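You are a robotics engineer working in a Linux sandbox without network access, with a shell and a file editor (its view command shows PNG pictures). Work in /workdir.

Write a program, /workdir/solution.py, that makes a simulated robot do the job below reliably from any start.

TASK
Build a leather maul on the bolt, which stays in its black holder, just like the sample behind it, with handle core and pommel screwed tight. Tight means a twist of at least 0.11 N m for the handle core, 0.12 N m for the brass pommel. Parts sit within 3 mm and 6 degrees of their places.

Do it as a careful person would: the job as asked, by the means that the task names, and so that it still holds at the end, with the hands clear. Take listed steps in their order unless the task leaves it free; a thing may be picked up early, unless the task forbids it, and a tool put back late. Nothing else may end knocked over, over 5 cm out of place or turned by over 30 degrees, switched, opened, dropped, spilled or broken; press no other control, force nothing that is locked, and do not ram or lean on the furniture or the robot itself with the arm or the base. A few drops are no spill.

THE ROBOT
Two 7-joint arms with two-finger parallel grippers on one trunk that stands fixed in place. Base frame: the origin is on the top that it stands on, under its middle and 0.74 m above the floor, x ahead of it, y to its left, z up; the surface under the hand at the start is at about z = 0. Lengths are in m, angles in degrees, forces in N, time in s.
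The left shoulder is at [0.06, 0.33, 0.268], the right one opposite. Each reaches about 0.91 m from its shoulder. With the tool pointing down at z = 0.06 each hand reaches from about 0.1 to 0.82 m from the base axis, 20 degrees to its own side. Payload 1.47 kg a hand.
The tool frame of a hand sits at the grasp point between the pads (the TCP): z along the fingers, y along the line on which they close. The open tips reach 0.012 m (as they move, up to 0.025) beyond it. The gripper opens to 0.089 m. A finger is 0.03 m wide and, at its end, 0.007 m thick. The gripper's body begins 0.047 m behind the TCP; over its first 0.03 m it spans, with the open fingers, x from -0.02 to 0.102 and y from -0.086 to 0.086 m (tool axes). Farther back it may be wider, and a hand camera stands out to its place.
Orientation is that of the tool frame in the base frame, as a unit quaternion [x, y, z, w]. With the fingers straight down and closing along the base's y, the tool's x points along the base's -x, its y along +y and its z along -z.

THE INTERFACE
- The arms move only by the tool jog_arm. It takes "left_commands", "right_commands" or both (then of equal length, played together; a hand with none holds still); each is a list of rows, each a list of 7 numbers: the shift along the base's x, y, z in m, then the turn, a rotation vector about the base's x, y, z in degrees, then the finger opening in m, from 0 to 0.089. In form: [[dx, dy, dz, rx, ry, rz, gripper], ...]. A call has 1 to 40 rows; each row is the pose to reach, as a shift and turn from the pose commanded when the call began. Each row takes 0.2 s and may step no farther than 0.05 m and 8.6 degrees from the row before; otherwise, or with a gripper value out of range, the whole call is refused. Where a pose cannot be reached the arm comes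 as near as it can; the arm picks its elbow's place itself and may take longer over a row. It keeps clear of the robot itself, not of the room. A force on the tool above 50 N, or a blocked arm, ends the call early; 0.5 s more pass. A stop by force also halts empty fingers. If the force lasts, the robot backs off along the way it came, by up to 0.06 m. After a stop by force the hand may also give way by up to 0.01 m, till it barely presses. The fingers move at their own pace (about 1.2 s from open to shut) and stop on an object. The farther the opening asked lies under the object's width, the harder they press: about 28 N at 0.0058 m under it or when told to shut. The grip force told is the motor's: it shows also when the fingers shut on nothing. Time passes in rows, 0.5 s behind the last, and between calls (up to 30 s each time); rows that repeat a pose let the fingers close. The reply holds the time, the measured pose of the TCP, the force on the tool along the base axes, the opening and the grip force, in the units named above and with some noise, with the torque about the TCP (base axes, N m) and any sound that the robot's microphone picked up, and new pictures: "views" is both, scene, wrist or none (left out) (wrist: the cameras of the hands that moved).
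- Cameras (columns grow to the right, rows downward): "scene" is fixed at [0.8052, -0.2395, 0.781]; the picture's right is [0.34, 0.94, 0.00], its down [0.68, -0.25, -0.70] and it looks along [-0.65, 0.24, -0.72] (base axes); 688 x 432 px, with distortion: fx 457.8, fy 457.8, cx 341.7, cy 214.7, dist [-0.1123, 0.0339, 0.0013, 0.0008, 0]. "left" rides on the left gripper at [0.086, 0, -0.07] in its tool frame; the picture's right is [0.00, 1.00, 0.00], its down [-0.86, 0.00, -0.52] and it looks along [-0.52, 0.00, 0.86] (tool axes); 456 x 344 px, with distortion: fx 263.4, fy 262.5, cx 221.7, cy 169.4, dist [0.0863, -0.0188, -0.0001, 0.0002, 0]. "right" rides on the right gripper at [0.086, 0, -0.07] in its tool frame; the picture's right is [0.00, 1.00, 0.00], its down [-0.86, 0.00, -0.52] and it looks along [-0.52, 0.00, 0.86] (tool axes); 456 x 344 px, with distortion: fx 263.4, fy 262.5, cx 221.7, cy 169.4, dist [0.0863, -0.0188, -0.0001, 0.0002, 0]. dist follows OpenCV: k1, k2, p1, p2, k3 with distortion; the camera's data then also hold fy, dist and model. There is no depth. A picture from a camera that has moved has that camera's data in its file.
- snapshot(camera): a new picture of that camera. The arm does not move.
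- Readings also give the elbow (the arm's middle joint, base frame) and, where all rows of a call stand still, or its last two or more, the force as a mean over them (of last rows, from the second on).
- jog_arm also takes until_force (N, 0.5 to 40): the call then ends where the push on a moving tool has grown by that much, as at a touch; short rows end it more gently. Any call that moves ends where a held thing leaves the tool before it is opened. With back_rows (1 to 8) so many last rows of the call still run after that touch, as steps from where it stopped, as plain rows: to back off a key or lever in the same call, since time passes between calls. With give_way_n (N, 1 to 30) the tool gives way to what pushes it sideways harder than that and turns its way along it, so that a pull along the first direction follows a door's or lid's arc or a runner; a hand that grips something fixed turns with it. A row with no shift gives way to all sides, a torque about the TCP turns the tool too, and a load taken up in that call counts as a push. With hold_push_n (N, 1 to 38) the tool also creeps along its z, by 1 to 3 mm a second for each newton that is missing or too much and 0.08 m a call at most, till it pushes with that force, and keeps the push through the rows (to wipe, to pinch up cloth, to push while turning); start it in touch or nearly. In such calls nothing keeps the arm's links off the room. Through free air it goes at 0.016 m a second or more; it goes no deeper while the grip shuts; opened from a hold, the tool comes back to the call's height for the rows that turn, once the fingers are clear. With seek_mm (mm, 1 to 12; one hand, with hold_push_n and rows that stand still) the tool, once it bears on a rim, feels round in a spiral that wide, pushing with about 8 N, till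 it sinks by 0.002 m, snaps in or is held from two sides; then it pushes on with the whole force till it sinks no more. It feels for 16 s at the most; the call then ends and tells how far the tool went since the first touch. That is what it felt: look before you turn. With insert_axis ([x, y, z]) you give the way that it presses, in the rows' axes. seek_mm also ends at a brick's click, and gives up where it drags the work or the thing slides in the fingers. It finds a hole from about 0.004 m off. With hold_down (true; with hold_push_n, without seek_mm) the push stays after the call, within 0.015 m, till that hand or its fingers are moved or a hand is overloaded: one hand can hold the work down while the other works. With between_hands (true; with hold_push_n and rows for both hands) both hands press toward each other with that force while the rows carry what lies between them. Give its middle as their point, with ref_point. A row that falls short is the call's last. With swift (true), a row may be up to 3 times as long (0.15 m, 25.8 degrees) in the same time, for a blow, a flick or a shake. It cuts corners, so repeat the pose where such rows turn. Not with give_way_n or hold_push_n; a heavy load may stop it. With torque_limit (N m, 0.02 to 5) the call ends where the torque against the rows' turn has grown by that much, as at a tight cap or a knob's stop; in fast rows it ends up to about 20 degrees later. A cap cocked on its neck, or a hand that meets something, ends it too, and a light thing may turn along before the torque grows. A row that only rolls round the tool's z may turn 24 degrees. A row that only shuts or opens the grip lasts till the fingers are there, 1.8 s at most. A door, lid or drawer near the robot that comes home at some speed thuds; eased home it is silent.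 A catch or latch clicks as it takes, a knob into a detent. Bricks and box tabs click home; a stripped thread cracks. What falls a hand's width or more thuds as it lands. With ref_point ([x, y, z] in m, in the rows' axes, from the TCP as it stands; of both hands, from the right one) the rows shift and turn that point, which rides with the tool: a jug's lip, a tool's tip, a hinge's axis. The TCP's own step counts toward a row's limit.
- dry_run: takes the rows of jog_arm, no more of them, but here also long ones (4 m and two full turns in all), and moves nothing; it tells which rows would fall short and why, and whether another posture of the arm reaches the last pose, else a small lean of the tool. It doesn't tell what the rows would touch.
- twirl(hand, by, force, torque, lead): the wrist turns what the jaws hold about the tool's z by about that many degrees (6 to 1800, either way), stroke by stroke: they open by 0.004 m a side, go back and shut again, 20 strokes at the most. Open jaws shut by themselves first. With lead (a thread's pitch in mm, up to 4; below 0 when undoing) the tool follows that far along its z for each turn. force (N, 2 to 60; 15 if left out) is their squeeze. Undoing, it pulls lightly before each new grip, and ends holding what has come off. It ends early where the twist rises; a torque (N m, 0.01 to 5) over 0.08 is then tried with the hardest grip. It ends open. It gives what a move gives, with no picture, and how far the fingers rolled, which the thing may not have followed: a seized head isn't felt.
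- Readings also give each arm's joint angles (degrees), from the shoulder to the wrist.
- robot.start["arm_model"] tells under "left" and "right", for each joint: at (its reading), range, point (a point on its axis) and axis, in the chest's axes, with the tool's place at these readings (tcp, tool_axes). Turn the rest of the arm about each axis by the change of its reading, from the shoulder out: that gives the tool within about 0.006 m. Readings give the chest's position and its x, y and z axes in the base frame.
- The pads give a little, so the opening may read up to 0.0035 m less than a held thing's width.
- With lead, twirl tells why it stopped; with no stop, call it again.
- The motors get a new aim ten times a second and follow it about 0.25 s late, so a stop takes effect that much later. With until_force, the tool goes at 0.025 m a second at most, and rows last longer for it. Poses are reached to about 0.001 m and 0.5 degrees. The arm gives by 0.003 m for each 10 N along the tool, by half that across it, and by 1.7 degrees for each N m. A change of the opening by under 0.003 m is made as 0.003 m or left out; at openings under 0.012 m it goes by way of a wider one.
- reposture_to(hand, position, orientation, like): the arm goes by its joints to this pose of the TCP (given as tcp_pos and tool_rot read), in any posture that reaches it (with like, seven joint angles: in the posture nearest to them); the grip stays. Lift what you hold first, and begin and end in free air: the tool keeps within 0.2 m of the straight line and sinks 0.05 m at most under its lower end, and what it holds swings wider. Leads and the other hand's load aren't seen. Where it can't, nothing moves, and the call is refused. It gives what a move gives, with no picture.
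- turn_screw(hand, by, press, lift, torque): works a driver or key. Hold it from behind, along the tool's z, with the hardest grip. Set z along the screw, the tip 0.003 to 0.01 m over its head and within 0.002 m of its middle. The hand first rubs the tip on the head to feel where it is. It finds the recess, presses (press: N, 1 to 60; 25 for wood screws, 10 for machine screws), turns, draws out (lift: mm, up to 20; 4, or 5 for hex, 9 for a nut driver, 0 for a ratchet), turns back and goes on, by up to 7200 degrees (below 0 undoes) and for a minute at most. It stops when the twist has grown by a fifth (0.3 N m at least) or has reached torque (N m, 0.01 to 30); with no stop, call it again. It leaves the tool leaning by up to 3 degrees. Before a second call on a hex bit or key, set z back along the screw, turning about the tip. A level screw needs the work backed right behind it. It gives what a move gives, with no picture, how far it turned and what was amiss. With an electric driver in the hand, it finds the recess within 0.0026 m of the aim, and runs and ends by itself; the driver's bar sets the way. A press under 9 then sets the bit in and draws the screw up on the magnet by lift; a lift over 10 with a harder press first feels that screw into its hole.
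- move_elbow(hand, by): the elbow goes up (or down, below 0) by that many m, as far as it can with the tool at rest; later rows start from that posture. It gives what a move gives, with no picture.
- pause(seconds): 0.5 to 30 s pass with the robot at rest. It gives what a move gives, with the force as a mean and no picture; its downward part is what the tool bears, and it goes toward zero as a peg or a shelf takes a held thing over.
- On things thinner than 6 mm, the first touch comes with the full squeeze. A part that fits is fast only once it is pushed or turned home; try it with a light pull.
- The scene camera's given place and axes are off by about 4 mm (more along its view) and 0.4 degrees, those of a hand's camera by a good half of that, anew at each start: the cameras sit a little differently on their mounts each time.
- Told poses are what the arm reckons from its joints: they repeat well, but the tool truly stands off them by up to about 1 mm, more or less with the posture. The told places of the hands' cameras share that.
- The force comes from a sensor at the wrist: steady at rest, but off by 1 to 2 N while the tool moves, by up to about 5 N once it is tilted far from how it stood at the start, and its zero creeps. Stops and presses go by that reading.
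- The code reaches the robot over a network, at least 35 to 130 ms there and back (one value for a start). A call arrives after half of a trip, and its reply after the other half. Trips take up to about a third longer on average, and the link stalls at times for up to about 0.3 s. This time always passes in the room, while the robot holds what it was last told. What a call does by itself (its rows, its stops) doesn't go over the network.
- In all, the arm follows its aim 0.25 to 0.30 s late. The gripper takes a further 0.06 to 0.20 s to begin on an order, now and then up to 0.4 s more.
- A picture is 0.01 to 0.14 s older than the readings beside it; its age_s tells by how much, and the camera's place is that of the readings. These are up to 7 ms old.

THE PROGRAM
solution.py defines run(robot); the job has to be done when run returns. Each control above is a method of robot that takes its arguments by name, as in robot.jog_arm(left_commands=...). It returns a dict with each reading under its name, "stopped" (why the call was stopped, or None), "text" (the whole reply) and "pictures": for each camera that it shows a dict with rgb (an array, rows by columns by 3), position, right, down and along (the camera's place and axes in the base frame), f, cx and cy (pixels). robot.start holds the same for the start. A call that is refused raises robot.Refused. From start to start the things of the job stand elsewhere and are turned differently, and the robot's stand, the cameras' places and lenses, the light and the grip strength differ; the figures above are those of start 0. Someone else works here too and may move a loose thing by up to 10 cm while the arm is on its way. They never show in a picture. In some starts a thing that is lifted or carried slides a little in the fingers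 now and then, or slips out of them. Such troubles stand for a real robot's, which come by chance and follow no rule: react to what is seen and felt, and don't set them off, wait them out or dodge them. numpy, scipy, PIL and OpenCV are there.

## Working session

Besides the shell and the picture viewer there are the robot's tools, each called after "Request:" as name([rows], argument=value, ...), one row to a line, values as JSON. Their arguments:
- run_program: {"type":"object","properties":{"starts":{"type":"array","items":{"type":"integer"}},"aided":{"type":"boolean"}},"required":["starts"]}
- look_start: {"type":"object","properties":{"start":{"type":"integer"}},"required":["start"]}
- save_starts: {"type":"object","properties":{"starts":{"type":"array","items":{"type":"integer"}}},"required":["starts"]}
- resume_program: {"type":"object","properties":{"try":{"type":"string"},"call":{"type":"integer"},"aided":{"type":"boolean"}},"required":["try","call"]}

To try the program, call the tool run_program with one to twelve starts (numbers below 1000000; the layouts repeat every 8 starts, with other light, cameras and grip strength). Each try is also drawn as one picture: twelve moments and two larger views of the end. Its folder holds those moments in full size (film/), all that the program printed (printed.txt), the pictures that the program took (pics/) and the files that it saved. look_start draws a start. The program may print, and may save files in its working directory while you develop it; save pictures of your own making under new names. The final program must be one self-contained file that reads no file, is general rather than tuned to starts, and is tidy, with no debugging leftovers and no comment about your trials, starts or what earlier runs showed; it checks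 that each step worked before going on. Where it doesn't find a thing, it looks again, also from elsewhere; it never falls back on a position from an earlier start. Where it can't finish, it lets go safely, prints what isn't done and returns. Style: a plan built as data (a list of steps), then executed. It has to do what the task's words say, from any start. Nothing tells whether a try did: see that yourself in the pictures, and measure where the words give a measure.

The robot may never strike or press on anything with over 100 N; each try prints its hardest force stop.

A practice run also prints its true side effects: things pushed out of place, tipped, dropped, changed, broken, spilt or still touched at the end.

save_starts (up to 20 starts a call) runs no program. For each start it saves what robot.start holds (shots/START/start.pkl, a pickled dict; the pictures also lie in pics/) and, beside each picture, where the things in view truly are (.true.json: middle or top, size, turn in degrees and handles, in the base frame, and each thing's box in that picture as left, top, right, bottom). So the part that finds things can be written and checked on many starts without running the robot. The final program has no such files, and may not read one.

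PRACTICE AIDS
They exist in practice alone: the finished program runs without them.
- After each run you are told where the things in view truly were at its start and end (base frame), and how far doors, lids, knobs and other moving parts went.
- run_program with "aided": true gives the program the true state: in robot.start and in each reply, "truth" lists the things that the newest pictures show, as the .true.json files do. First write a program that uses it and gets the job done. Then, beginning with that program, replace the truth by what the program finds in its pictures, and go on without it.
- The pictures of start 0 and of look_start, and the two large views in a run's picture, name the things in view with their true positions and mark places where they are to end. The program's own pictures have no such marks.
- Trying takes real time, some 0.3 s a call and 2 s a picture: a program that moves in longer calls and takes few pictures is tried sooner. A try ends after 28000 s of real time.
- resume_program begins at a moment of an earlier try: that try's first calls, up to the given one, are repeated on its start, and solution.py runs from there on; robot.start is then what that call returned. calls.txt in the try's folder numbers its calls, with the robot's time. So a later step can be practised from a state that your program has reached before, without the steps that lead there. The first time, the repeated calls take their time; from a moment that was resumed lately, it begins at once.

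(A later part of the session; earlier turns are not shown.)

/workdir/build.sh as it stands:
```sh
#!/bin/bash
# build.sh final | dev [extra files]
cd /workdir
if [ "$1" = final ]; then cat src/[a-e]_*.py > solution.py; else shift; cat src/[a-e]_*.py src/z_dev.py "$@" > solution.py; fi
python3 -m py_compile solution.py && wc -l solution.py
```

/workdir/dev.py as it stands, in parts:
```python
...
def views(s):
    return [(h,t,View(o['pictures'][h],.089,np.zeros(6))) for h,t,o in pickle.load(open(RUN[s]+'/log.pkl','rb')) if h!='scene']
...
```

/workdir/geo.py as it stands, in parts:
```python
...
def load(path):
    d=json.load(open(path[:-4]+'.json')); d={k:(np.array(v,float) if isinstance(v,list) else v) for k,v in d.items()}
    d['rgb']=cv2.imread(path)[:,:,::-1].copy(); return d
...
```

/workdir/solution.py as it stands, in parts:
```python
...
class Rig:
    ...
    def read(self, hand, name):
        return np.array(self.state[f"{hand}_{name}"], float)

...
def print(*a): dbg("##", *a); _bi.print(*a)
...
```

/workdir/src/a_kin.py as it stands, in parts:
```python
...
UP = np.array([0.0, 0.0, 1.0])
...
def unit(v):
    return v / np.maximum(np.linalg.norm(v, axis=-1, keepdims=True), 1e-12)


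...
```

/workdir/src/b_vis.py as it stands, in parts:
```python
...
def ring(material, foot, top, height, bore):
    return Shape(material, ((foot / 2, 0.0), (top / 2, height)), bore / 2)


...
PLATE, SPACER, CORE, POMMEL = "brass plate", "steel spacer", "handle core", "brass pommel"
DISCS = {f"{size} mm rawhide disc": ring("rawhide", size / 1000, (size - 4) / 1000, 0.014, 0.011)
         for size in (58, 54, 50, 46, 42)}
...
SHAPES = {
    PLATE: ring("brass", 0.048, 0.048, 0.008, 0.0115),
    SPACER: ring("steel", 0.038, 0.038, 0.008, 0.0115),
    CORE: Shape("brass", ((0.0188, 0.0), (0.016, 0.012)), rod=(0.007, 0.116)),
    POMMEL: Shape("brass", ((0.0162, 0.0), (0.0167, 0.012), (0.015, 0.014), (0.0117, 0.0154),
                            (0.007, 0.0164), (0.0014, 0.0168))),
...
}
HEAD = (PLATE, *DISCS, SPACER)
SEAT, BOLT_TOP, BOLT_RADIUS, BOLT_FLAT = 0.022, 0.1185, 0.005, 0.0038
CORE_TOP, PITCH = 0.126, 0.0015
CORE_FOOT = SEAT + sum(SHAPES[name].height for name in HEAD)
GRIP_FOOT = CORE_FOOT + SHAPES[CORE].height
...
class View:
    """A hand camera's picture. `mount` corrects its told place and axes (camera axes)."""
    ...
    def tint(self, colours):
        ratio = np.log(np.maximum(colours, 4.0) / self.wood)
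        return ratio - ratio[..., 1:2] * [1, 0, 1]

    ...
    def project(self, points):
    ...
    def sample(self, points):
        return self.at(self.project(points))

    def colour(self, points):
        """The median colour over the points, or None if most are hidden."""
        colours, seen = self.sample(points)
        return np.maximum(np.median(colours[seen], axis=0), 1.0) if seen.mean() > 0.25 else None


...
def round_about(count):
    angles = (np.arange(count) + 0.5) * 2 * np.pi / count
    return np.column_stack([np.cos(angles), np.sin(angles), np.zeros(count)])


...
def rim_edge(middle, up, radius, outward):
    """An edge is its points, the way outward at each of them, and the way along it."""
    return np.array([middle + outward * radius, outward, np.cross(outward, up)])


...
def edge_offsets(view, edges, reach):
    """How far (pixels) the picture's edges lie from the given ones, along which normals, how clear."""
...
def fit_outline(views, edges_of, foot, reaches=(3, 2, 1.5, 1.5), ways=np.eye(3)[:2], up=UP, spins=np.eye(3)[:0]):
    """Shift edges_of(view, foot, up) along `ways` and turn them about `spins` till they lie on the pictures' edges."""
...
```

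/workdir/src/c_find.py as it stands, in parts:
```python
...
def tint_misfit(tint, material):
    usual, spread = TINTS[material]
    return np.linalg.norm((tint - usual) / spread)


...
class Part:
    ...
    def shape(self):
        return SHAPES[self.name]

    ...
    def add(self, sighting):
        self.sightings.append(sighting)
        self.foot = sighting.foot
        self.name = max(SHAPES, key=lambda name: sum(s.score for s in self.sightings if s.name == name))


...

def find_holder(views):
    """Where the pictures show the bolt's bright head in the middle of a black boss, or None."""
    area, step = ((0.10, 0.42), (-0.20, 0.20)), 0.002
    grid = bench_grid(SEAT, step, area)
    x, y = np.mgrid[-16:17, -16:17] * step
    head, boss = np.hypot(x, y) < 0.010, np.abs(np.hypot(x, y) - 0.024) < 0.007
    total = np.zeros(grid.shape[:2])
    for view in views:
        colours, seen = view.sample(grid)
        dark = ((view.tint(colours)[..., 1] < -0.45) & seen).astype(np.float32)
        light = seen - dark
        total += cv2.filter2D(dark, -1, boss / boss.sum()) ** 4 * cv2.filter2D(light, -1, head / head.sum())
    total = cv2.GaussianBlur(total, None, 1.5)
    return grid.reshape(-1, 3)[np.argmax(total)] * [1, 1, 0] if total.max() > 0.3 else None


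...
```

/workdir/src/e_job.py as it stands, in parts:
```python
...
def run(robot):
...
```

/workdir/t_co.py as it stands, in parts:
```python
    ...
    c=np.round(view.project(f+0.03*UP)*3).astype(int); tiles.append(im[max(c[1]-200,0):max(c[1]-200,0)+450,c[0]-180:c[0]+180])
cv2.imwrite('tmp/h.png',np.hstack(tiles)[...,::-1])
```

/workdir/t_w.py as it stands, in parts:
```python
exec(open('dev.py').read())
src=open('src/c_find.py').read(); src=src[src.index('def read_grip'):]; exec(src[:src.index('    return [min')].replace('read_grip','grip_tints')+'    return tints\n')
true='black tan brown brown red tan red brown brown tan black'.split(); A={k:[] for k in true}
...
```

```bash
cd /workdir && ./build.sh final && awk 'length>118{print FILENAME":"FNR": "length": "$0}' src/[a-e]_*.py; python3 -m pyflakes solution.py 2>&1 | head; python3 -m pycodestyle --max-line-length=120 solution.py 2>&1 | head; python3 - <<'EOF'
import ast,re,collections
s=open('/workdir/solution.py').read(); t=ast.parse(s)
names=[]
for n in ast.walk(t):
    if isinstance(n,(ast.FunctionDef,ast.ClassDef)): names.append(n.name)
for n in t.body:
    if isinstance(n,ast.Assign):
        for x in ast.walk(n.targets[0]):
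            if isinstance(x,ast.Name): names.append(x.id)
print([n for n in set(names) if len(re.findall(r'\b'+n+r'\b',s))<2])
EOF
grep -n "#" solution.py | grep -v -- "-----"
```

```text
1702 solution.py
src/b_vis.py:253: 119:     """Shift edges_of(view, foot, up) along `ways` and turn them about `spins` till they lie on the pictures' edges."""
src/e_job.py:82: 120:         path = find_path(space, self.rig.joints(hand), goal, self.tool_spheres(hand), self.rng, direct=not self.shunned)
src/e_job.py:105: 123:         return best_reach(space, now, self.shunned, np.asarray(place, float), offset, tilt, lifts, tool_spheres, **options)
src/e_job.py:240: 123:                     if reach := self.reach(hand, part.foot, offset, tilt, lifts, hand_spheres(width_of(part.shape) + PLAY),
src/e_job.py:335: 126:                                    (0.02 + 0.02 * np.cos(np.radians(tilt)), 0.135), hand_spheres(width_of(hold.shape) + PLAY))
src/e_job.py:453: 122:         feet = {hand: top * [1, 1, 0] + (self.stack_top() - brass.height + 0.001) * UP for hand, top in self.bolt.items()}
src/e_job.py:454: 123:         reaches = [self.reach(hand, foot, hold_offset(brass, tilt, share), tilt, (0.045 * np.cos(np.radians(tilt)), 0.135),
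python3.13: No module named pyflakes
python3.13: No module named pycodestyle
[]
19:# The arms. Figures are those of the right arm with all joints at zero, from its shoulder;
20:# the left arm is its mirror image.
185:# Free space and paths through it
189:# The robot keeps GUARD from its own arms and stays outside the balls round their bases;
190:# the middles of its pads keep PAD_GUARD from those balls.
199:NEIGHBOURS = ((0.42, 0.07), (0.55, 0.33))   # beyond this |y|, other work stands this high
308:# The parts
364:# Redness, lightness and blueness against the bench (logarithms), and how much they vary.
379:# Seeing
873:# Moving
992:# Choosing postures
997:# The hand's tilt, and where across the pads the part is pinched, in the order of preference.
1062:    seen: View = None   # the hand's picture of it as the fingers closed, as long as it sits like that
1151:# The job
1154:LOOKOUTS = ((0.44, 0.20, 0.27), (0.28, 0.17, 0.24), (0.20, -0.20, 0.26))   # y to the hand's own side
1161:MOST_SLIDE, WIDE_SEARCH = 2, (6, 4, 2, 1.5)   # pixels
1163:THREAD_ENTRY = {CORE: 0.004, POMMEL: 0.003}   # how deep a part slips over its thread before that bites
1165:AIMED_SPARE, LEAST_SPARE = 0.07, 0.03   # twist beyond what is needed
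1167:# Grips for tightening: tilt, share of the pads, yaws, and how far the hand bears down against a cone's lift.
1182:    # What stands in the way
1221:    # Going about
1263:    # Finding things
1367:    # Taking parts
1433:        least = 0.22 if part.name == POMMEL else 0.35   # the dome has a soft outline
1513:    # Building
1656:    # Keeping on
```

```bash
cd /workdir && for f in runs/0*/dbg.txt; do grep -n "held thing left" $f | grep -v "##\|     >" | cut -c1-150 | sed "s|^|${f:5:11} |"; done | head -60; echo; for f in runs/02[47]*/dbg.txt; do grep -B5 "slipped out" $f | grep -v "     >" | cut -c1-130 | sed "s|^|${f:5:11} |"; done | grep -v "snap" | head -70
```

```text
014_start1/ 297:236 392.1 repos l [ 332.9 -143.9  199. ] [  55   16    6  102   -2   61 -152] F [ 0.3 -0.4  0.9] T [ 5.  7. -4.] g 30.0 {dq: 7} stopped (left hand
016_start17 59:54 95.2 repos l [ 147.7 -209.2  156. ] [ 80  18   1 106  -1  55   6] F [0.  0.3 0.1] T [-40  10 -10] g 40.0/0 {dq: 1} stopped (left hand): the held
016_start17 117:99 164.6 jog_a l [ 209.6 -219.    65.2] [ 72  30   3 104  -2  46  66] F [0.3 0.1 0.2] T [-10  40 -10] g 39.5/0 {n: 4, d: [-0.7, 0.2, 40.0, 0.0, 0.
016_start19 61:56 99.4 repos l [ 213.7 -314.9  160.9] [76 43  1 66 -1 71 32] F [0.1 0.  0.1] T [-10  10 -10] g 39.9/0 {dq: 0} stopped (left hand): the held thing 
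016_start19 251:204 314.6 jog_a l [ 215.4 -128.3   66.1] [ 70  17   2 125  -1  38 107] F [ 0.3  0.  -0.1] T [  0  40 -20] g 33.6/0 {n: 4, d: [0.0, -0.0, 40.0, 0.0
016_start22 171:138 223.5 repos l [ 316.1 -100.3  194.4] [ 57   7   2 114  -1  58  57] F [0.1 0.5 0. ] T [-80   0 -10] g 38.0/0 {dq: 2} stopped (left hand): the h
016_start23 82:71 123.5 jog_a l [ 398.9 -219.8   63.4] [ 57  45   1  80  -1  56 -21] F [0.3 0.  0.2] T [-10  40   0] g 49.9/0 {n: 4, d: [-0.5, 0.4, 40.0, 0.0, 0.0
016_start23 244:199 324.2 repos l [ 260.  -128.8  161.7] [ 64  10   2 116   0  54 122] F [ 0.3 -0.1  0.3] T [20 50  0] g 33.5/0 {dq: 2} stopped (left hand): the h
024_start25 60:55 101.6 repos l [ 147.6 -206.5  160.2] [ 79  18   2 106  -1  57   6] F [ 0.2 -0.2  0. ] T [20 30  0] g 39.6/0 {dq: 2} stopped (left hand): the hel
024_start25 239:191 334.0 repos l [385.2 -24.8 160.6] [  43    6    4  121   -1   52 -157] F [ 0.6 -0.3 -0.2] T [50 70  0] g 37.6/0 {dq: 4} stopped (left hand): t
024_start25 454:349 711.9 jog_a r [320.6 219.1  66.9] [ 62  37   3  92  -2  51 -94] F [-0.4  0.1 -0.1] T [-20 -80   0] g 21.3/0 {n: 4, d: [0.3, 0.8, 40.0, 0.0, 0.
024_start25 503:385 788.1 jog_a r [91.9 95.  67. ] [ 83   8   3 138  -1  35  76] F [ 0.   0.5 -0.7] T [-60 -10  10] g 21.3/0 {n: 4, d: [0.1, 0.9, 40.0, 0.0, 0.0, 
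024_start30 181:146 249.3 repos l [ 262.  -211.    66.1] [ 68  32   1 102  -1  47   0] F [ 0.1 -0.1 -0.3] T [10 10  0] g 34.0/0 {dq: 12} stopped (left hand): the 
027_start33 274:226 352.1 repos l [ 118.4 -110.7  210.4] [ 80  -4   3 124   0  59 -69] F [0.7 0.2 0.1] T [-40 110   0] g 4.8/0 {dq: 6} stopped (left hand): the he
027_start37 153:129 213.4 jog_a l [462.5 -35.7  65.5] [ 40  26   2 111  -2  43 -57] F [-0.1 -0.1 -0.5] T [ 30 -30 -10] g 38.0/0 {n: 4, d: [0.5, 0.8, 40.0, 0.0, 0.
027_start39 247:207 342.3 repos l [ 312.4 -188.1  201.7] [ 65  21  -1  94   0  64 123] F [ 0.3 -0.2  1. ] T [ 40 -20   0] g 30.4/0 {dq: 7} stopped (left hand): th
030_start1/ 58:54 112.8 jog_a l [ 248.6 -115.9   64.3] [ 65  17   2 125  -1  38 -17] F [-0.3 -0.2 -0.1] T [ 40 -40 -20] g 46.3/0 {n: 4, d: [0.1, 0.1, 40.0, 0.0, 0
030_start1/ 177:154 388.1 repos l [ 244.2 -182.4  137.5] [ 79  23   0 104 -26  61 -82] F [0.2 0.4 0. ] T [-50  40 -50] g 45.2/0 {dq: 2} stopped (left hand): the h
030_start6/ 58:54 112.7 repos l [ 261.3 -211.7  159.7] [ 68  24   1  97   0  59 -20] F [ 0.1  0.2 -0.1] T [-50  10   0] g 33.8/0 {dq: 1} stopped (left hand): the 
030_start7/ 83:76 147.6 jog_a r [365.5 -85.1  66.2] [ 84  32 -38 113  -3  75 -34] F [-0.2 -0.5 -0.2] T [ 40 -10  20] g 30.0/0 {n: 5, d: [5.6, 33.1, 40.0, 0.0, -0.

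024_start25 55 101.6 repos l [ 147.6 -206.5  160.2] [ 79  18   2 106  -1  57   6] F [ 0.2 -0.2  0. ] T [20 30  0] g 39.6/0 {dq: 2} stopped (le
024_start25 ## the left arm was stopped (left hand): the held thing left the tool; the commanded pose is now the measured one; trying again
024_start25 ===== thread brass plate after call 55 real 172
024_start25 56 103.1 jog_a l [ 147.5 -206.5  160.1] [ 79  18   2 106  -1  57   6] F [0.2 0.  0. ] T [-10  30  10] g 59.7/0 {n: 2, d: [0.0, 0.0
024_start25 ## the brass plate has slipped out of the fingers; trying again
024_start25 --
024_start25 191 334.0 repos l [385.2 -24.8 160.6] [  43    6    4  121   -1   52 -157] F [ 0.6 -0.3 -0.2] T [50 70  0] g 37.6/0 {dq: 4} stoppe
024_start25 ## the left arm was stopped (left hand): the held thing left the tool; the commanded pose is now the measured one; trying again
024_start25 ===== thread 46 mm rawhide disc after call 191 real 506
024_start25 192 335.4 jog_a l [385.2 -24.7 160.5] [  43    6    4  121   -1   52 -157] F [ 0.6 -0.3 -0.3] T [50 70  0] g 57.6/0 {n: 2, d: [0.0
024_start25 ## the 46 mm rawhide disc has slipped out of the fingers; trying again
024_start25 --
024_start25   held [-0.1  0.3  0. ]
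024_start25 349 711.9 jog_a r [320.6 219.1  66.9] [ 62  37   3  92  -2  51 -94] F [-0.4  0.1 -0.1] T [-20 -80   0] g 21.3/0 {n: 4, d: [0.3, 0.
024_start25 350 713.0 repos r [320.7 219.5 162.2] [ 61  30   4  87  -2  63 -94] F [-0.4 -0.1  0. ] T [ 10 -60   0] g 24.0/0 {dq: 4} 
024_start25 351 714.5 jog_a r [320.7 219.5 161. ] [ 61  30   4  87  -2  63 -94] F [-0.3 -0.1 -0.4] T [ 20 -50  10] g 44.0/0 {n: 2, d: [0.0, 0.
024_start25 ## the brown washer has slipped out of the fingers; trying again
024_start25 --
024_start25   held [-0.5  0.3 -0. ]
024_start25 385 788.1 jog_a r [91.9 95.  67. ] [ 83   8   3 138  -1  35  76] F [ 0.   0.5 -0.7] T [-60 -10  10] g 21.3/0 {n: 4, d: [0.1, 0.9, 
024_start25 386 789.3 repos r [135.7 113.1 161.7] [ 79   1   1 128   0  52  70] F [-0.4  0.3 -0.2] T [-60 -70   0] g 24.0/0 {dq: 1} 
024_start25 387 790.8 jog_a r [135.3 113.4 162. ] [ 79   1   1 128   0  52  70] F [-0.3  0.4 -0.4] T [-50 -60   0] g 44.0/0 {n: 2, d: [0.0, 0.
024_start25 ## the brown washer has slipped out of the fingers; trying again
024_start30 146 249.3 repos l [ 262.  -211.    66.1] [ 68  32   1 102  -1  47   0] F [ 0.1 -0.1 -0.3] T [10 10  0] g 34.0/0 {dq: 12} stopped (
024_start30 ## the left arm was stopped (left hand): the held thing left the tool; the commanded pose is now the measured one; trying again
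024_start30 ===== thread 42 mm rawhide disc after call 146 real 397
024_start30 147 250.8 jog_a l [ 262.1 -211.    66.2] [ 68  32   1 102  -1  47   0] F [ 0.1 -0.1 -0.2] T [10  0  0] g 54.0/0 {n: 2, d: [0.0, 0.
024_start30 ## the 42 mm rawhide disc has slipped out of the fingers; trying again
027_start33 226 352.1 repos l [ 118.4 -110.7  210.4] [ 80  -4   3 124   0  59 -69] F [0.7 0.2 0.1] T [-40 110   0] g 4.8/0 {dq: 6} stopped (le
027_start33 ## the left arm was stopped (left hand): the held thing left the tool; the commanded pose is now the measured one; trying again
027_start33 ===== screw handle core after call 226 real 567
027_start33 227 353.6 jog_a l [ 118.7 -110.8  211. ] [ 80  -4   3 124   0  59 -69] F [0.1 0.  0.1] T [-10  20   0] g 26.0/0 {n: 2, d: [0.0, 0.
027_start33 ## the handle core has slipped out of the fingers; trying again
027_start37 129 213.4 jog_a l [462.5 -35.7  65.5] [ 40  26   2 111  -2  43 -57] F [-0.1 -0.1 -0.5] T [ 30 -30 -10] g 38.0/0 {n: 4, d: [0.5, 0.
027_start37 130 214.6 repos l [463.2 -36.  160.8] [ 39  18   3 106  -1  57 -57] F [-0.4 -0.3 -0.8] T [ 50 -50 -10] g 38.4/0 {dq: 3} 
027_start37 131 215.9 jog_a l [463.2 -36.  160.7] [ 39  18   3 106  -1  57 -57] F [-0.1  0.2 -0.3] T [-20 -20   0] g 58.0/0 {n: 2, d: [0.0, 0.
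027_start37 ## the 46 mm rawhide disc has slipped out of the fingers; trying again
027_start39 207 342.3 repos l [ 312.4 -188.1  201.7] [ 65  21  -1  94   0  64 123] F [ 0.3 -0.2  1. ] T [ 40 -20   0] g 30.4/0 {dq: 7} stopped
027_start39 ## the left arm was stopped (left hand): the held thing left the tool; the commanded pose is now the measured one; trying again
027_start39 ===== thread steel spacer after call 207 real 560
027_start39 208 344.1 jog_a l [ 310.5 -189.1  199.5] [ 65  21  -1  94   0  64 123] F [-0.6 -0.6  0. ] T [  80 -100    0] g 50.4/0 {n: 2, d: [0
027_start39 ## the steel spacer has slipped out of the fingers; trying again
```

```bash
cd /workdir && cat > t_st.py <<'EOF'
import sys,pickle,glob,numpy as np,cv2,collections
from multiprocessing import Pool
src="".join(open(f).read() for f in sorted(glob.glob('src/[a-e]_*.py')))
exec(src)
def top_rim(view, top, radius):
    rim = round_about(48); toward = unit((view.pos - top) * [1, 1, 0])
    return rim_edge(top, UP, radius, rim[(rim @ toward > 0) | (np.abs(np.cross(rim, toward)[:, 2]) * radius > 0.010)])
def score(view, top, radius):
    fit = fit_outline([view], lambda view, top, up: top_rim(view, top, radius), top, (2, 1.5, 1.5))
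    return fit.score, np.linalg.norm(fit.foot - top)
def f(run):
    V=pickle.load(open(f'{run}/views.pkl','rb')); out=[]
    for v in V:
        if v['by']!='over_rod' or not v['built']: continue
        view=View(v['pic'],v['gap'],v['mount'],v['wood']); xy=v['bolt'][v['hand']]*[1,1,0]
        def hyp(built):
            if not built: return score(view, xy+SEAT*UP, 0.031)
            return score(view, xy+(SEAT+sum(SHAPES[n].height for n in built))*UP, SHAPES[built[-1]].profile[-1][0])
        b=v['built']; nxt=v['hold']['name']
        out.append((run[5:],v['n'],len(b),b[-1],nxt,hyp(b[:-1]),hyp(b),hyp(b+[nxt])))
    return out
if __name__=='__main__':
    with Pool(4) as p: R=sum(p.map(f,sorted(glob.glob('runs/02[47]_*'))),[])
    pickle.dump(R,open('tmp/st.pkl','wb'))
    for k in sorted({r[2] for r in R}):
        A=np.array([[*r[5],*r[6],*r[7]] for r in R if r[2]==k])
        print('%2d n=%2d true min %.2f med %.2f off<%.1f | below max %.2f | above max %.2f | margins %.2f %.2f'%(k,len(A),A[:,2].min(),np.median(A[:,2]),A[:,3].max()*1000,A[:,0].max(),A[:,4].max(),(A[:,2]-A[:,0]).min(),(A[:,2]-A[:,4]).min()))
EOF
time python3 t_st.py
```

```text
 1 n=17 true min 0.84 med 0.96 off<1.1 | below max 0.33 | above max 0.44 | margins 0.60 0.49
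 2 n=16 true min 0.79 med 0.87 off<0.9 | below max 0.33 | above max 0.86 | margins 0.51 0.00
 3 n=16 true min 0.70 med 0.84 off<1.2 | below max 0.32 | above max 0.85 | margins 0.55 0.00
 4 n=16 true min 0.72 med 0.81 off<1.3 | below max 0.31 | above max 0.71 | margins 0.45 0.15
 5 n=16 true min 0.66 med 0.76 off<1.0 | below max 0.42 | above max 0.25 | margins 0.27 0.45
 6 n=16 true min 0.53 med 0.71 off<1.6 | below max 0.43 | above max 0.34 | margins 0.17 0.31
 7 n=16 true min 0.48 med 0.63 off<1.1 | below max 0.73 | above max 0.30 | margins -0.18 0.24
 8 n=18 true min 0.26 med 0.81 off<1.1 | below max 0.82 | above max 0.69 | margins -0.09 0.02
 9 n=21 true min 0.65 med 0.74 off<2.2 | below max 0.63 | above max 0.77 | margins 0.13 -0.09
10 n=26 true min 0.52 med 0.63 off<2.8 | below max 0.67 | above max 0.71 | margins -0.11 -0.06
11 n=18 true min 0.57 med 0.69 off<2.1 | below max 0.61 | above max 0.79 | margins 0.19 -0.18
12 n=16 true min 0.54 med 0.68 off<0.9 | below max 0.44 | above max 0.60 | margins 0.17 0.03
13 n=15 true min 0.61 med 0.70 off<1.6 | below max 0.70 | above max 0.62 | margins -0.08 0.02
14 n=16 true min 0.42 med 0.48 off<1.1 | below max 0.61 | above max 0.50 | margins -0.15 -0.07
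15 n=15 true min 0.59 med 0.64 off<2.5 | below max 0.46 | above max 0.64 | margins 0.21 -0.04
16 n=16 true min 0.57 med 0.66 off<1.7 | below max 0.56 | above max 0.41 | margins 0.04 0.26
17 n=15 true min 0.56 med 0.70 off<1.3 | below max 0.44 | above max 0.37 | margins 0.25 0.37
18 n=15 true min 0.44 med 0.65 off<1.0 | below max 0.59 | above max 0.33 | margins -0.03 0.18
19 n=17 true min 0.56 med 0.75 off<1.2 | below max 0.51 | above max 0.73 | margins 0.14 -0.13
real	0m9.084s
user	0m12.585s
sys	0m2.084s
```

```bash
cd /workdir && cat > t_st2.py <<'EOF'
from t_st import *
V=[v for v in pickle.load(open('runs/027_start34/views.pkl','rb')) if v['by']=='over_rod']
tiles=[]; done=set()
for v in V:
    k=len(v['built'])
    if k in done or k not in (0,2,3,6,7,8,9,10,11,14,17,19): continue
    done.add(k)
    view=View(v['pic'],v['gap'],v['mount'],v['wood']); xy=v['bolt'][v['hand']]*[1,1,0]
    top=xy+(SEAT+sum(SHAPES[n].height for n in v['built']))*UP
    s=2.2; im=cv2.resize(v['pic']['rgb'],None,fx=s,fy=s,interpolation=cv2.INTER_CUBIC)
    if k:
        for p in view.project(top_rim(view,top,SHAPES[v['built'][-1]].profile[-1][0])[0])[::3]: cv2.circle(im,tuple(np.round(p*s+0.6).astype(int)),1,(0,255,255),-1)
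    c=np.round(view.project(top)*s).astype(int); t=im[max(c[1]-170,0):max(c[1]-170,0)+330,c[0]-130:c[0]+130].copy(); cv2.putText(t,str(k),(3,18),0,0.7,(255,0,0),2); tiles.append(t)
cv2.imwrite('tmp/h.png',np.vstack([np.hstack(tiles[:6]),np.hstack(tiles[6:12])])[...,::-1])
EOF
python3 t_st2.py
```

```text
(no output)
```

View /workdir/tmp/h.png

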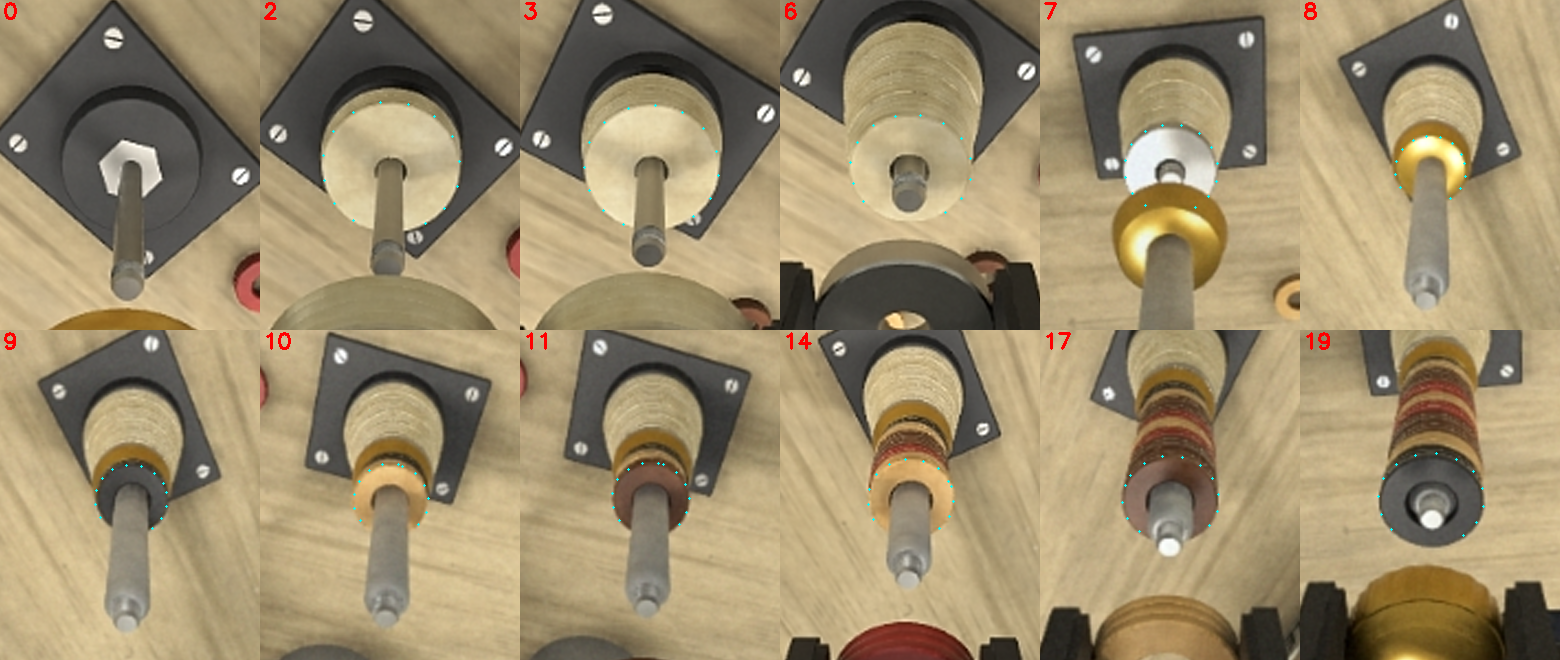

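```bash
cd /workdir && cat > t_st3.py <<'EOF'
from t_st import *
def face(view, top, shape):
    rim = round_about(48); toward = unit((view.pos - top) * [1, 1, 0]); radius = shape.profile[-1][0]
    near = rim @ toward > 0
    return np.hstack([rim_edge(top, UP, radius, rim[near | (np.abs(np.cross(rim, toward)[:, 2]) * radius > 0.010)]),
                      rim_edge(top, UP, shape.bore or 0.007, rim[near])])
def score(view, top, shape):
    best=0
    for d in np.vstack([0*UP, 0.0006*round_about(6), 0.0012*round_about(12)]):
        off, _, clear, seen = edge_offsets(view, face(view, top+d, shape), 1.5)
        best=max(best, np.mean(clear*seen*np.exp(-0.5*(off/0.7)**2)))
    return best
def tintm(view, top, shape):
    toward = unit((view.pos - top) * [1, 1, 0]); rim=round_about(24); rim=rim[rim@toward>0]
    c=view.colour(top+np.multiply.outer([0.0105,0.012,0.0135],rim))
    return tint_misfit(view.tint(c), shape.material)
BOSS=ring("black",0.062,0.062,0.01,0.02)
def f(run):
    V=pickle.load(open(f'{run}/views.pkl','rb')); out=[]
    for v in V:
        if v['by']!='over_rod' or not v['built']: continue
        view=View(v['pic'],v['gap'],v['mount'],v['wood']); xy=v['bolt'][v['hand']]*[1,1,0]
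        def hyp(built):
            a=(view, xy+(SEAT+sum(SHAPES[n].height for n in built))*UP, SHAPES[built[-1]] if built else BOSS)
            return score(*a), tintm(*a)
        b=v['built']; nxt=v['hold']['name']
        out.append((run[5:],v['n'],len(b),b[-1],nxt,hyp(b[:-1]),hyp(b),hyp(b+[nxt])))
    return out
if __name__=='__main__':
    with Pool(4) as p: R=sum(p.map(f,sorted(glob.glob('runs/02[47]_*'))),[])
    for k in sorted({r[2] for r in R}):
        A=np.array([[*r[5],*r[6],*r[7]] for r in R if r[2]==k])
        print('%2d n=%2d true min %.2f med %.2f tint<%.1f | below max %.2f t>%.1f | above max %.2f t>%.1f | margins %.2f %.2f'%(k,len(A),A[:,2].min(),np.median(A[:,2]),A[:,3].max(),A[:,0].max(),A[:,1].min(),A[:,4].max(),A[:,5].min(),(A[:,2]-A[:,0]).min(),(A[:,2]-A[:,4]).min()))
    for r in R:
        if r[6][0]-max(r[5][0],r[7][0])<0.08: print(r[:5],np.round(r[5:],2).tolist())
EOF
time python3 t_st3.py
```

```text
 1 n=17 true min 0.79 med 0.87 tint<2.3 | below max 0.41 t>7.4 | above max 0.49 t>5.1 | margins 0.47 0.39
 2 n=16 true min 0.70 med 0.76 tint<2.0 | below max 0.31 t>3.4 | above max 0.32 t>0.5 | margins 0.40 0.41
 3 n=16 true min 0.68 med 0.75 tint<1.5 | below max 0.37 t>0.3 | above max 0.32 t>0.5 | margins 0.38 0.42
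 4 n=16 true min 0.68 med 0.74 tint<1.6 | below max 0.36 t>0.5 | above max 0.29 t>0.7 | margins 0.40 0.41
 5 n=16 true min 0.65 med 0.72 tint<1.6 | below max 0.36 t>0.4 | above max 0.25 t>0.7 | margins 0.37 0.43
 6 n=16 true min 0.62 med 0.71 tint<1.8 | below max 0.36 t>0.4 | above max 0.37 t>2.5 | margins 0.32 0.28
 7 n=16 true min 0.58 med 0.70 tint<1.3 | below max 0.62 t>2.8 | above max 0.37 t>4.6 | margins 0.06 0.21
 8 n=18 true min 0.33 med 0.83 tint<3.0 | below max 0.66 t>6.6 | above max 0.69 t>6.3 | margins 0.01 -0.04
 9 n=21 true min 0.52 med 0.71 tint<1.3 | below max 0.66 t>5.1 | above max 0.58 t>7.1 | margins 0.02 0.09
10 n=26 true min 0.61 med 0.64 tint<1.4 | below max 0.53 t>6.2 | above max 0.40 t>2.7 | margins 0.10 0.23
11 n=18 true min 0.59 med 0.68 tint<2.0 | below max 0.58 t>5.0 | above max 0.48 t>0.6 | margins 0.07 0.19
12 n=16 true min 0.57 med 0.68 tint<2.3 | below max 0.52 t>0.4 | above max 0.50 t>3.0 | margins 0.11 0.18
13 n=15 true min 0.61 med 0.69 tint<1.5 | below max 0.51 t>4.1 | above max 0.40 t>10.4 | margins 0.18 0.27
14 n=16 true min 0.54 med 0.59 tint<1.4 | below max 0.48 t>5.6 | above max 0.42 t>5.1 | margins 0.13 0.17
15 n=15 true min 0.59 med 0.68 tint<1.8 | below max 0.50 t>11.0 | above max 0.40 t>3.6 | margins 0.15 0.23
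16 n=16 true min 0.52 med 0.68 tint<1.8 | below max 0.43 t>3.1 | above max 0.40 t>0.8 | margins 0.21 0.17
17 n=15 true min 0.64 med 0.71 tint<1.7 | below max 0.48 t>0.4 | above max 0.42 t>4.9 | margins 0.22 0.23
18 n=15 true min 0.55 med 0.66 tint<1.9 | below max 0.47 t>3.1 | above max 0.31 t>5.9 | margins 0.14 0.29
19 n=17 true min 0.55 med 0.72 tint<1.6 | below max 0.50 t>6.6 | above max 0.55 t>4.7 | margins 0.13 0.05
('024_start27', 381, 9, 'black washer', 'tan washer') [[0.59, 5.55], [0.66, 1.21], [0.48, 7.55]]
('024_start28', 294, 9, 'black washer', 'tan washer') [[0.56, 5.89], [0.6, 0.82], [0.33, 9.01]]
('024_start29', 278, 9, 'black washer', 'tan washer') [[0.62, 5.55], [0.64, 0.64], [0.46, 8.46]]
('024_start29', 337, 11, 'brown washer', 'brown washer') [[0.56, 5.39], [0.63, 0.64], [0.37, 1.19]]
('024_start30', 214, 7, 'steel spacer', 'handle core') [[0.62, 3.36], [0.68, 1.19], [0.31, 5.1]]
('024_start31', 297, 9, 'black washer', 'tan washer') [[0.49, 5.21], [0.52, 1.01], [0.43, 7.69]]
('024_start31', 319, 9, 'black washer', 'tan washer') [[0.55, 5.35], [0.59, 0.86], [0.39, 7.64]]
('027_start35', 322, 8, 'handle core', 'black washer') [[0.32, 6.57], [0.33, 1.65], [0.36, 6.29]]
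('027_start36', 531, 19, 'black washer', 'brass pommel') [[0.43, 8.01], [0.55, 1.01], [0.51, 5.29]]
('027_start37', 291, 9, 'black washer', 'tan washer') [[0.64, 5.67], [0.71, 1.13], [0.47, 8.43]]
real	0m26.041s
user	0m47.794s
sys	0m1.416s
```

```bash
cd /workdir && cp -r src tmp/src_before_stack && python3 - <<'EOF'
def sub(path, old, new):
    s=open(path).read(); assert s.count(old)==1,(path,old,s.count(old)); open(path,'w').write(s.replace(old,new))
sub('src/b_vis.py','''HEAD = (PLATE, *DISCS, SPACER)
SEAT, BOLT_TOP, BOLT_RADIUS, BOLT_FLAT = 0.022, 0.1185, 0.005, 0.0038
''','''HEAD = (PLATE, *DISCS, SPACER)
SEAT, BOLT_TOP, BOLT_RADIUS, BOLT_FLAT = 0.022, 0.1185, 0.005, 0.0038
BOSS = ring("black", 0.062, 0.062, SEAT, 0.020)
''')
sub('src/c_find.py','''def find_holder(views):
''','''def face_match(view, top, shape):
    """How well the picture shows the top face of such a part at that place on the rod."""
    rim, radius = round_about(48), shape.profile[-1][0]
    toward = unit((view.pos - top) * [1, 1, 0])
    near, beside_rod = rim @ toward > 0, np.abs(rim @ np.cross(toward, UP)) * radius > 0.010
    scores = []
    for middle in top + np.vstack([0 * UP, 0.0006 * round_about(6), 0.0012 * round_about(12)]):
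        edges = np.hstack([rim_edge(middle, UP, radius, rim[near | beside_rod]),
                           rim_edge(middle, UP, shape.bore or shape.rod[0], rim[near])])
        offsets, _, clear, seen = edge_offsets(view, edges, 1.5)
        scores.append(np.mean(clear * seen * np.exp(-0.5 * (offsets / 0.7) ** 2)))
    colours, _ = view.sample(top + np.multiply.outer([0.0105, 0.012, 0.0135], rim[near]))
    return max(scores) - 0.04 * tint_misfit(view.tint(np.median(colours, axis=(0, 1))), shape.material)


def find_holder(views):
''')
EOF
cat > t_st4.py <<'EOF'
from t_st import *
def lead(view,xy,built,name):
    top=xy+(SEAT+sum(SHAPES[n].height for n in built))*UP
    return face_match(view,top+SHAPES[name].height*UP,SHAPES[name])-face_match(view,top,SHAPES[built[-1]] if built else BOSS)
def f(run):
    V=pickle.load(open(f'{run}/views.pkl','rb')); out=[]
    for v in V:
        if v['by']!='over_rod': continue
        view=View(v['pic'],v['gap'],v['mount'],v['wood']); xy=v['bolt'][v['hand']]*[1,1,0]; b=v['built']; nxt=v['hold']['name']
        if b and b[-1]!=CORE: out.append(('on',len(b),lead(view,xy,b[:-1],b[-1])))
        if SHAPES[nxt].bore: out.append(('off',len(b)+1,lead(view,xy,b,nxt)))
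    return out
with Pool(4) as p: R=sum(p.map(f,sorted(glob.glob('runs/02[47]_*'))),[])
for w in ('on','off'):
    print(w,sum(r[0]==w for r in R),' '.join('%d:%.2f'%(k,(min if w=='on' else max)(r[2] for r in R if r[:2]==(w,k))) for k in sorted({r[1] for r in R if r[0]==w})))
EOF
python3 t_st4.py
```

```text
on 303 1:0.68 2:0.50 3:0.38 4:0.38 5:0.34 6:0.31 7:0.15 9:0.20 10:0.30 11:0.26 12:0.10 13:0.41 14:0.33 15:0.59 16:0.31 17:0.18 18:0.24 19:0.41
off 304 1:-0.09 2:-0.61 3:-0.42 4:-0.43 5:-0.43 6:-0.44 7:-0.37 9:-0.10 10:-0.34 11:-0.30 12:-0.20 13:-0.29 14:-0.63 15:-0.37 16:-0.33 17:-0.19 18:-0.43 19:-0.52
```

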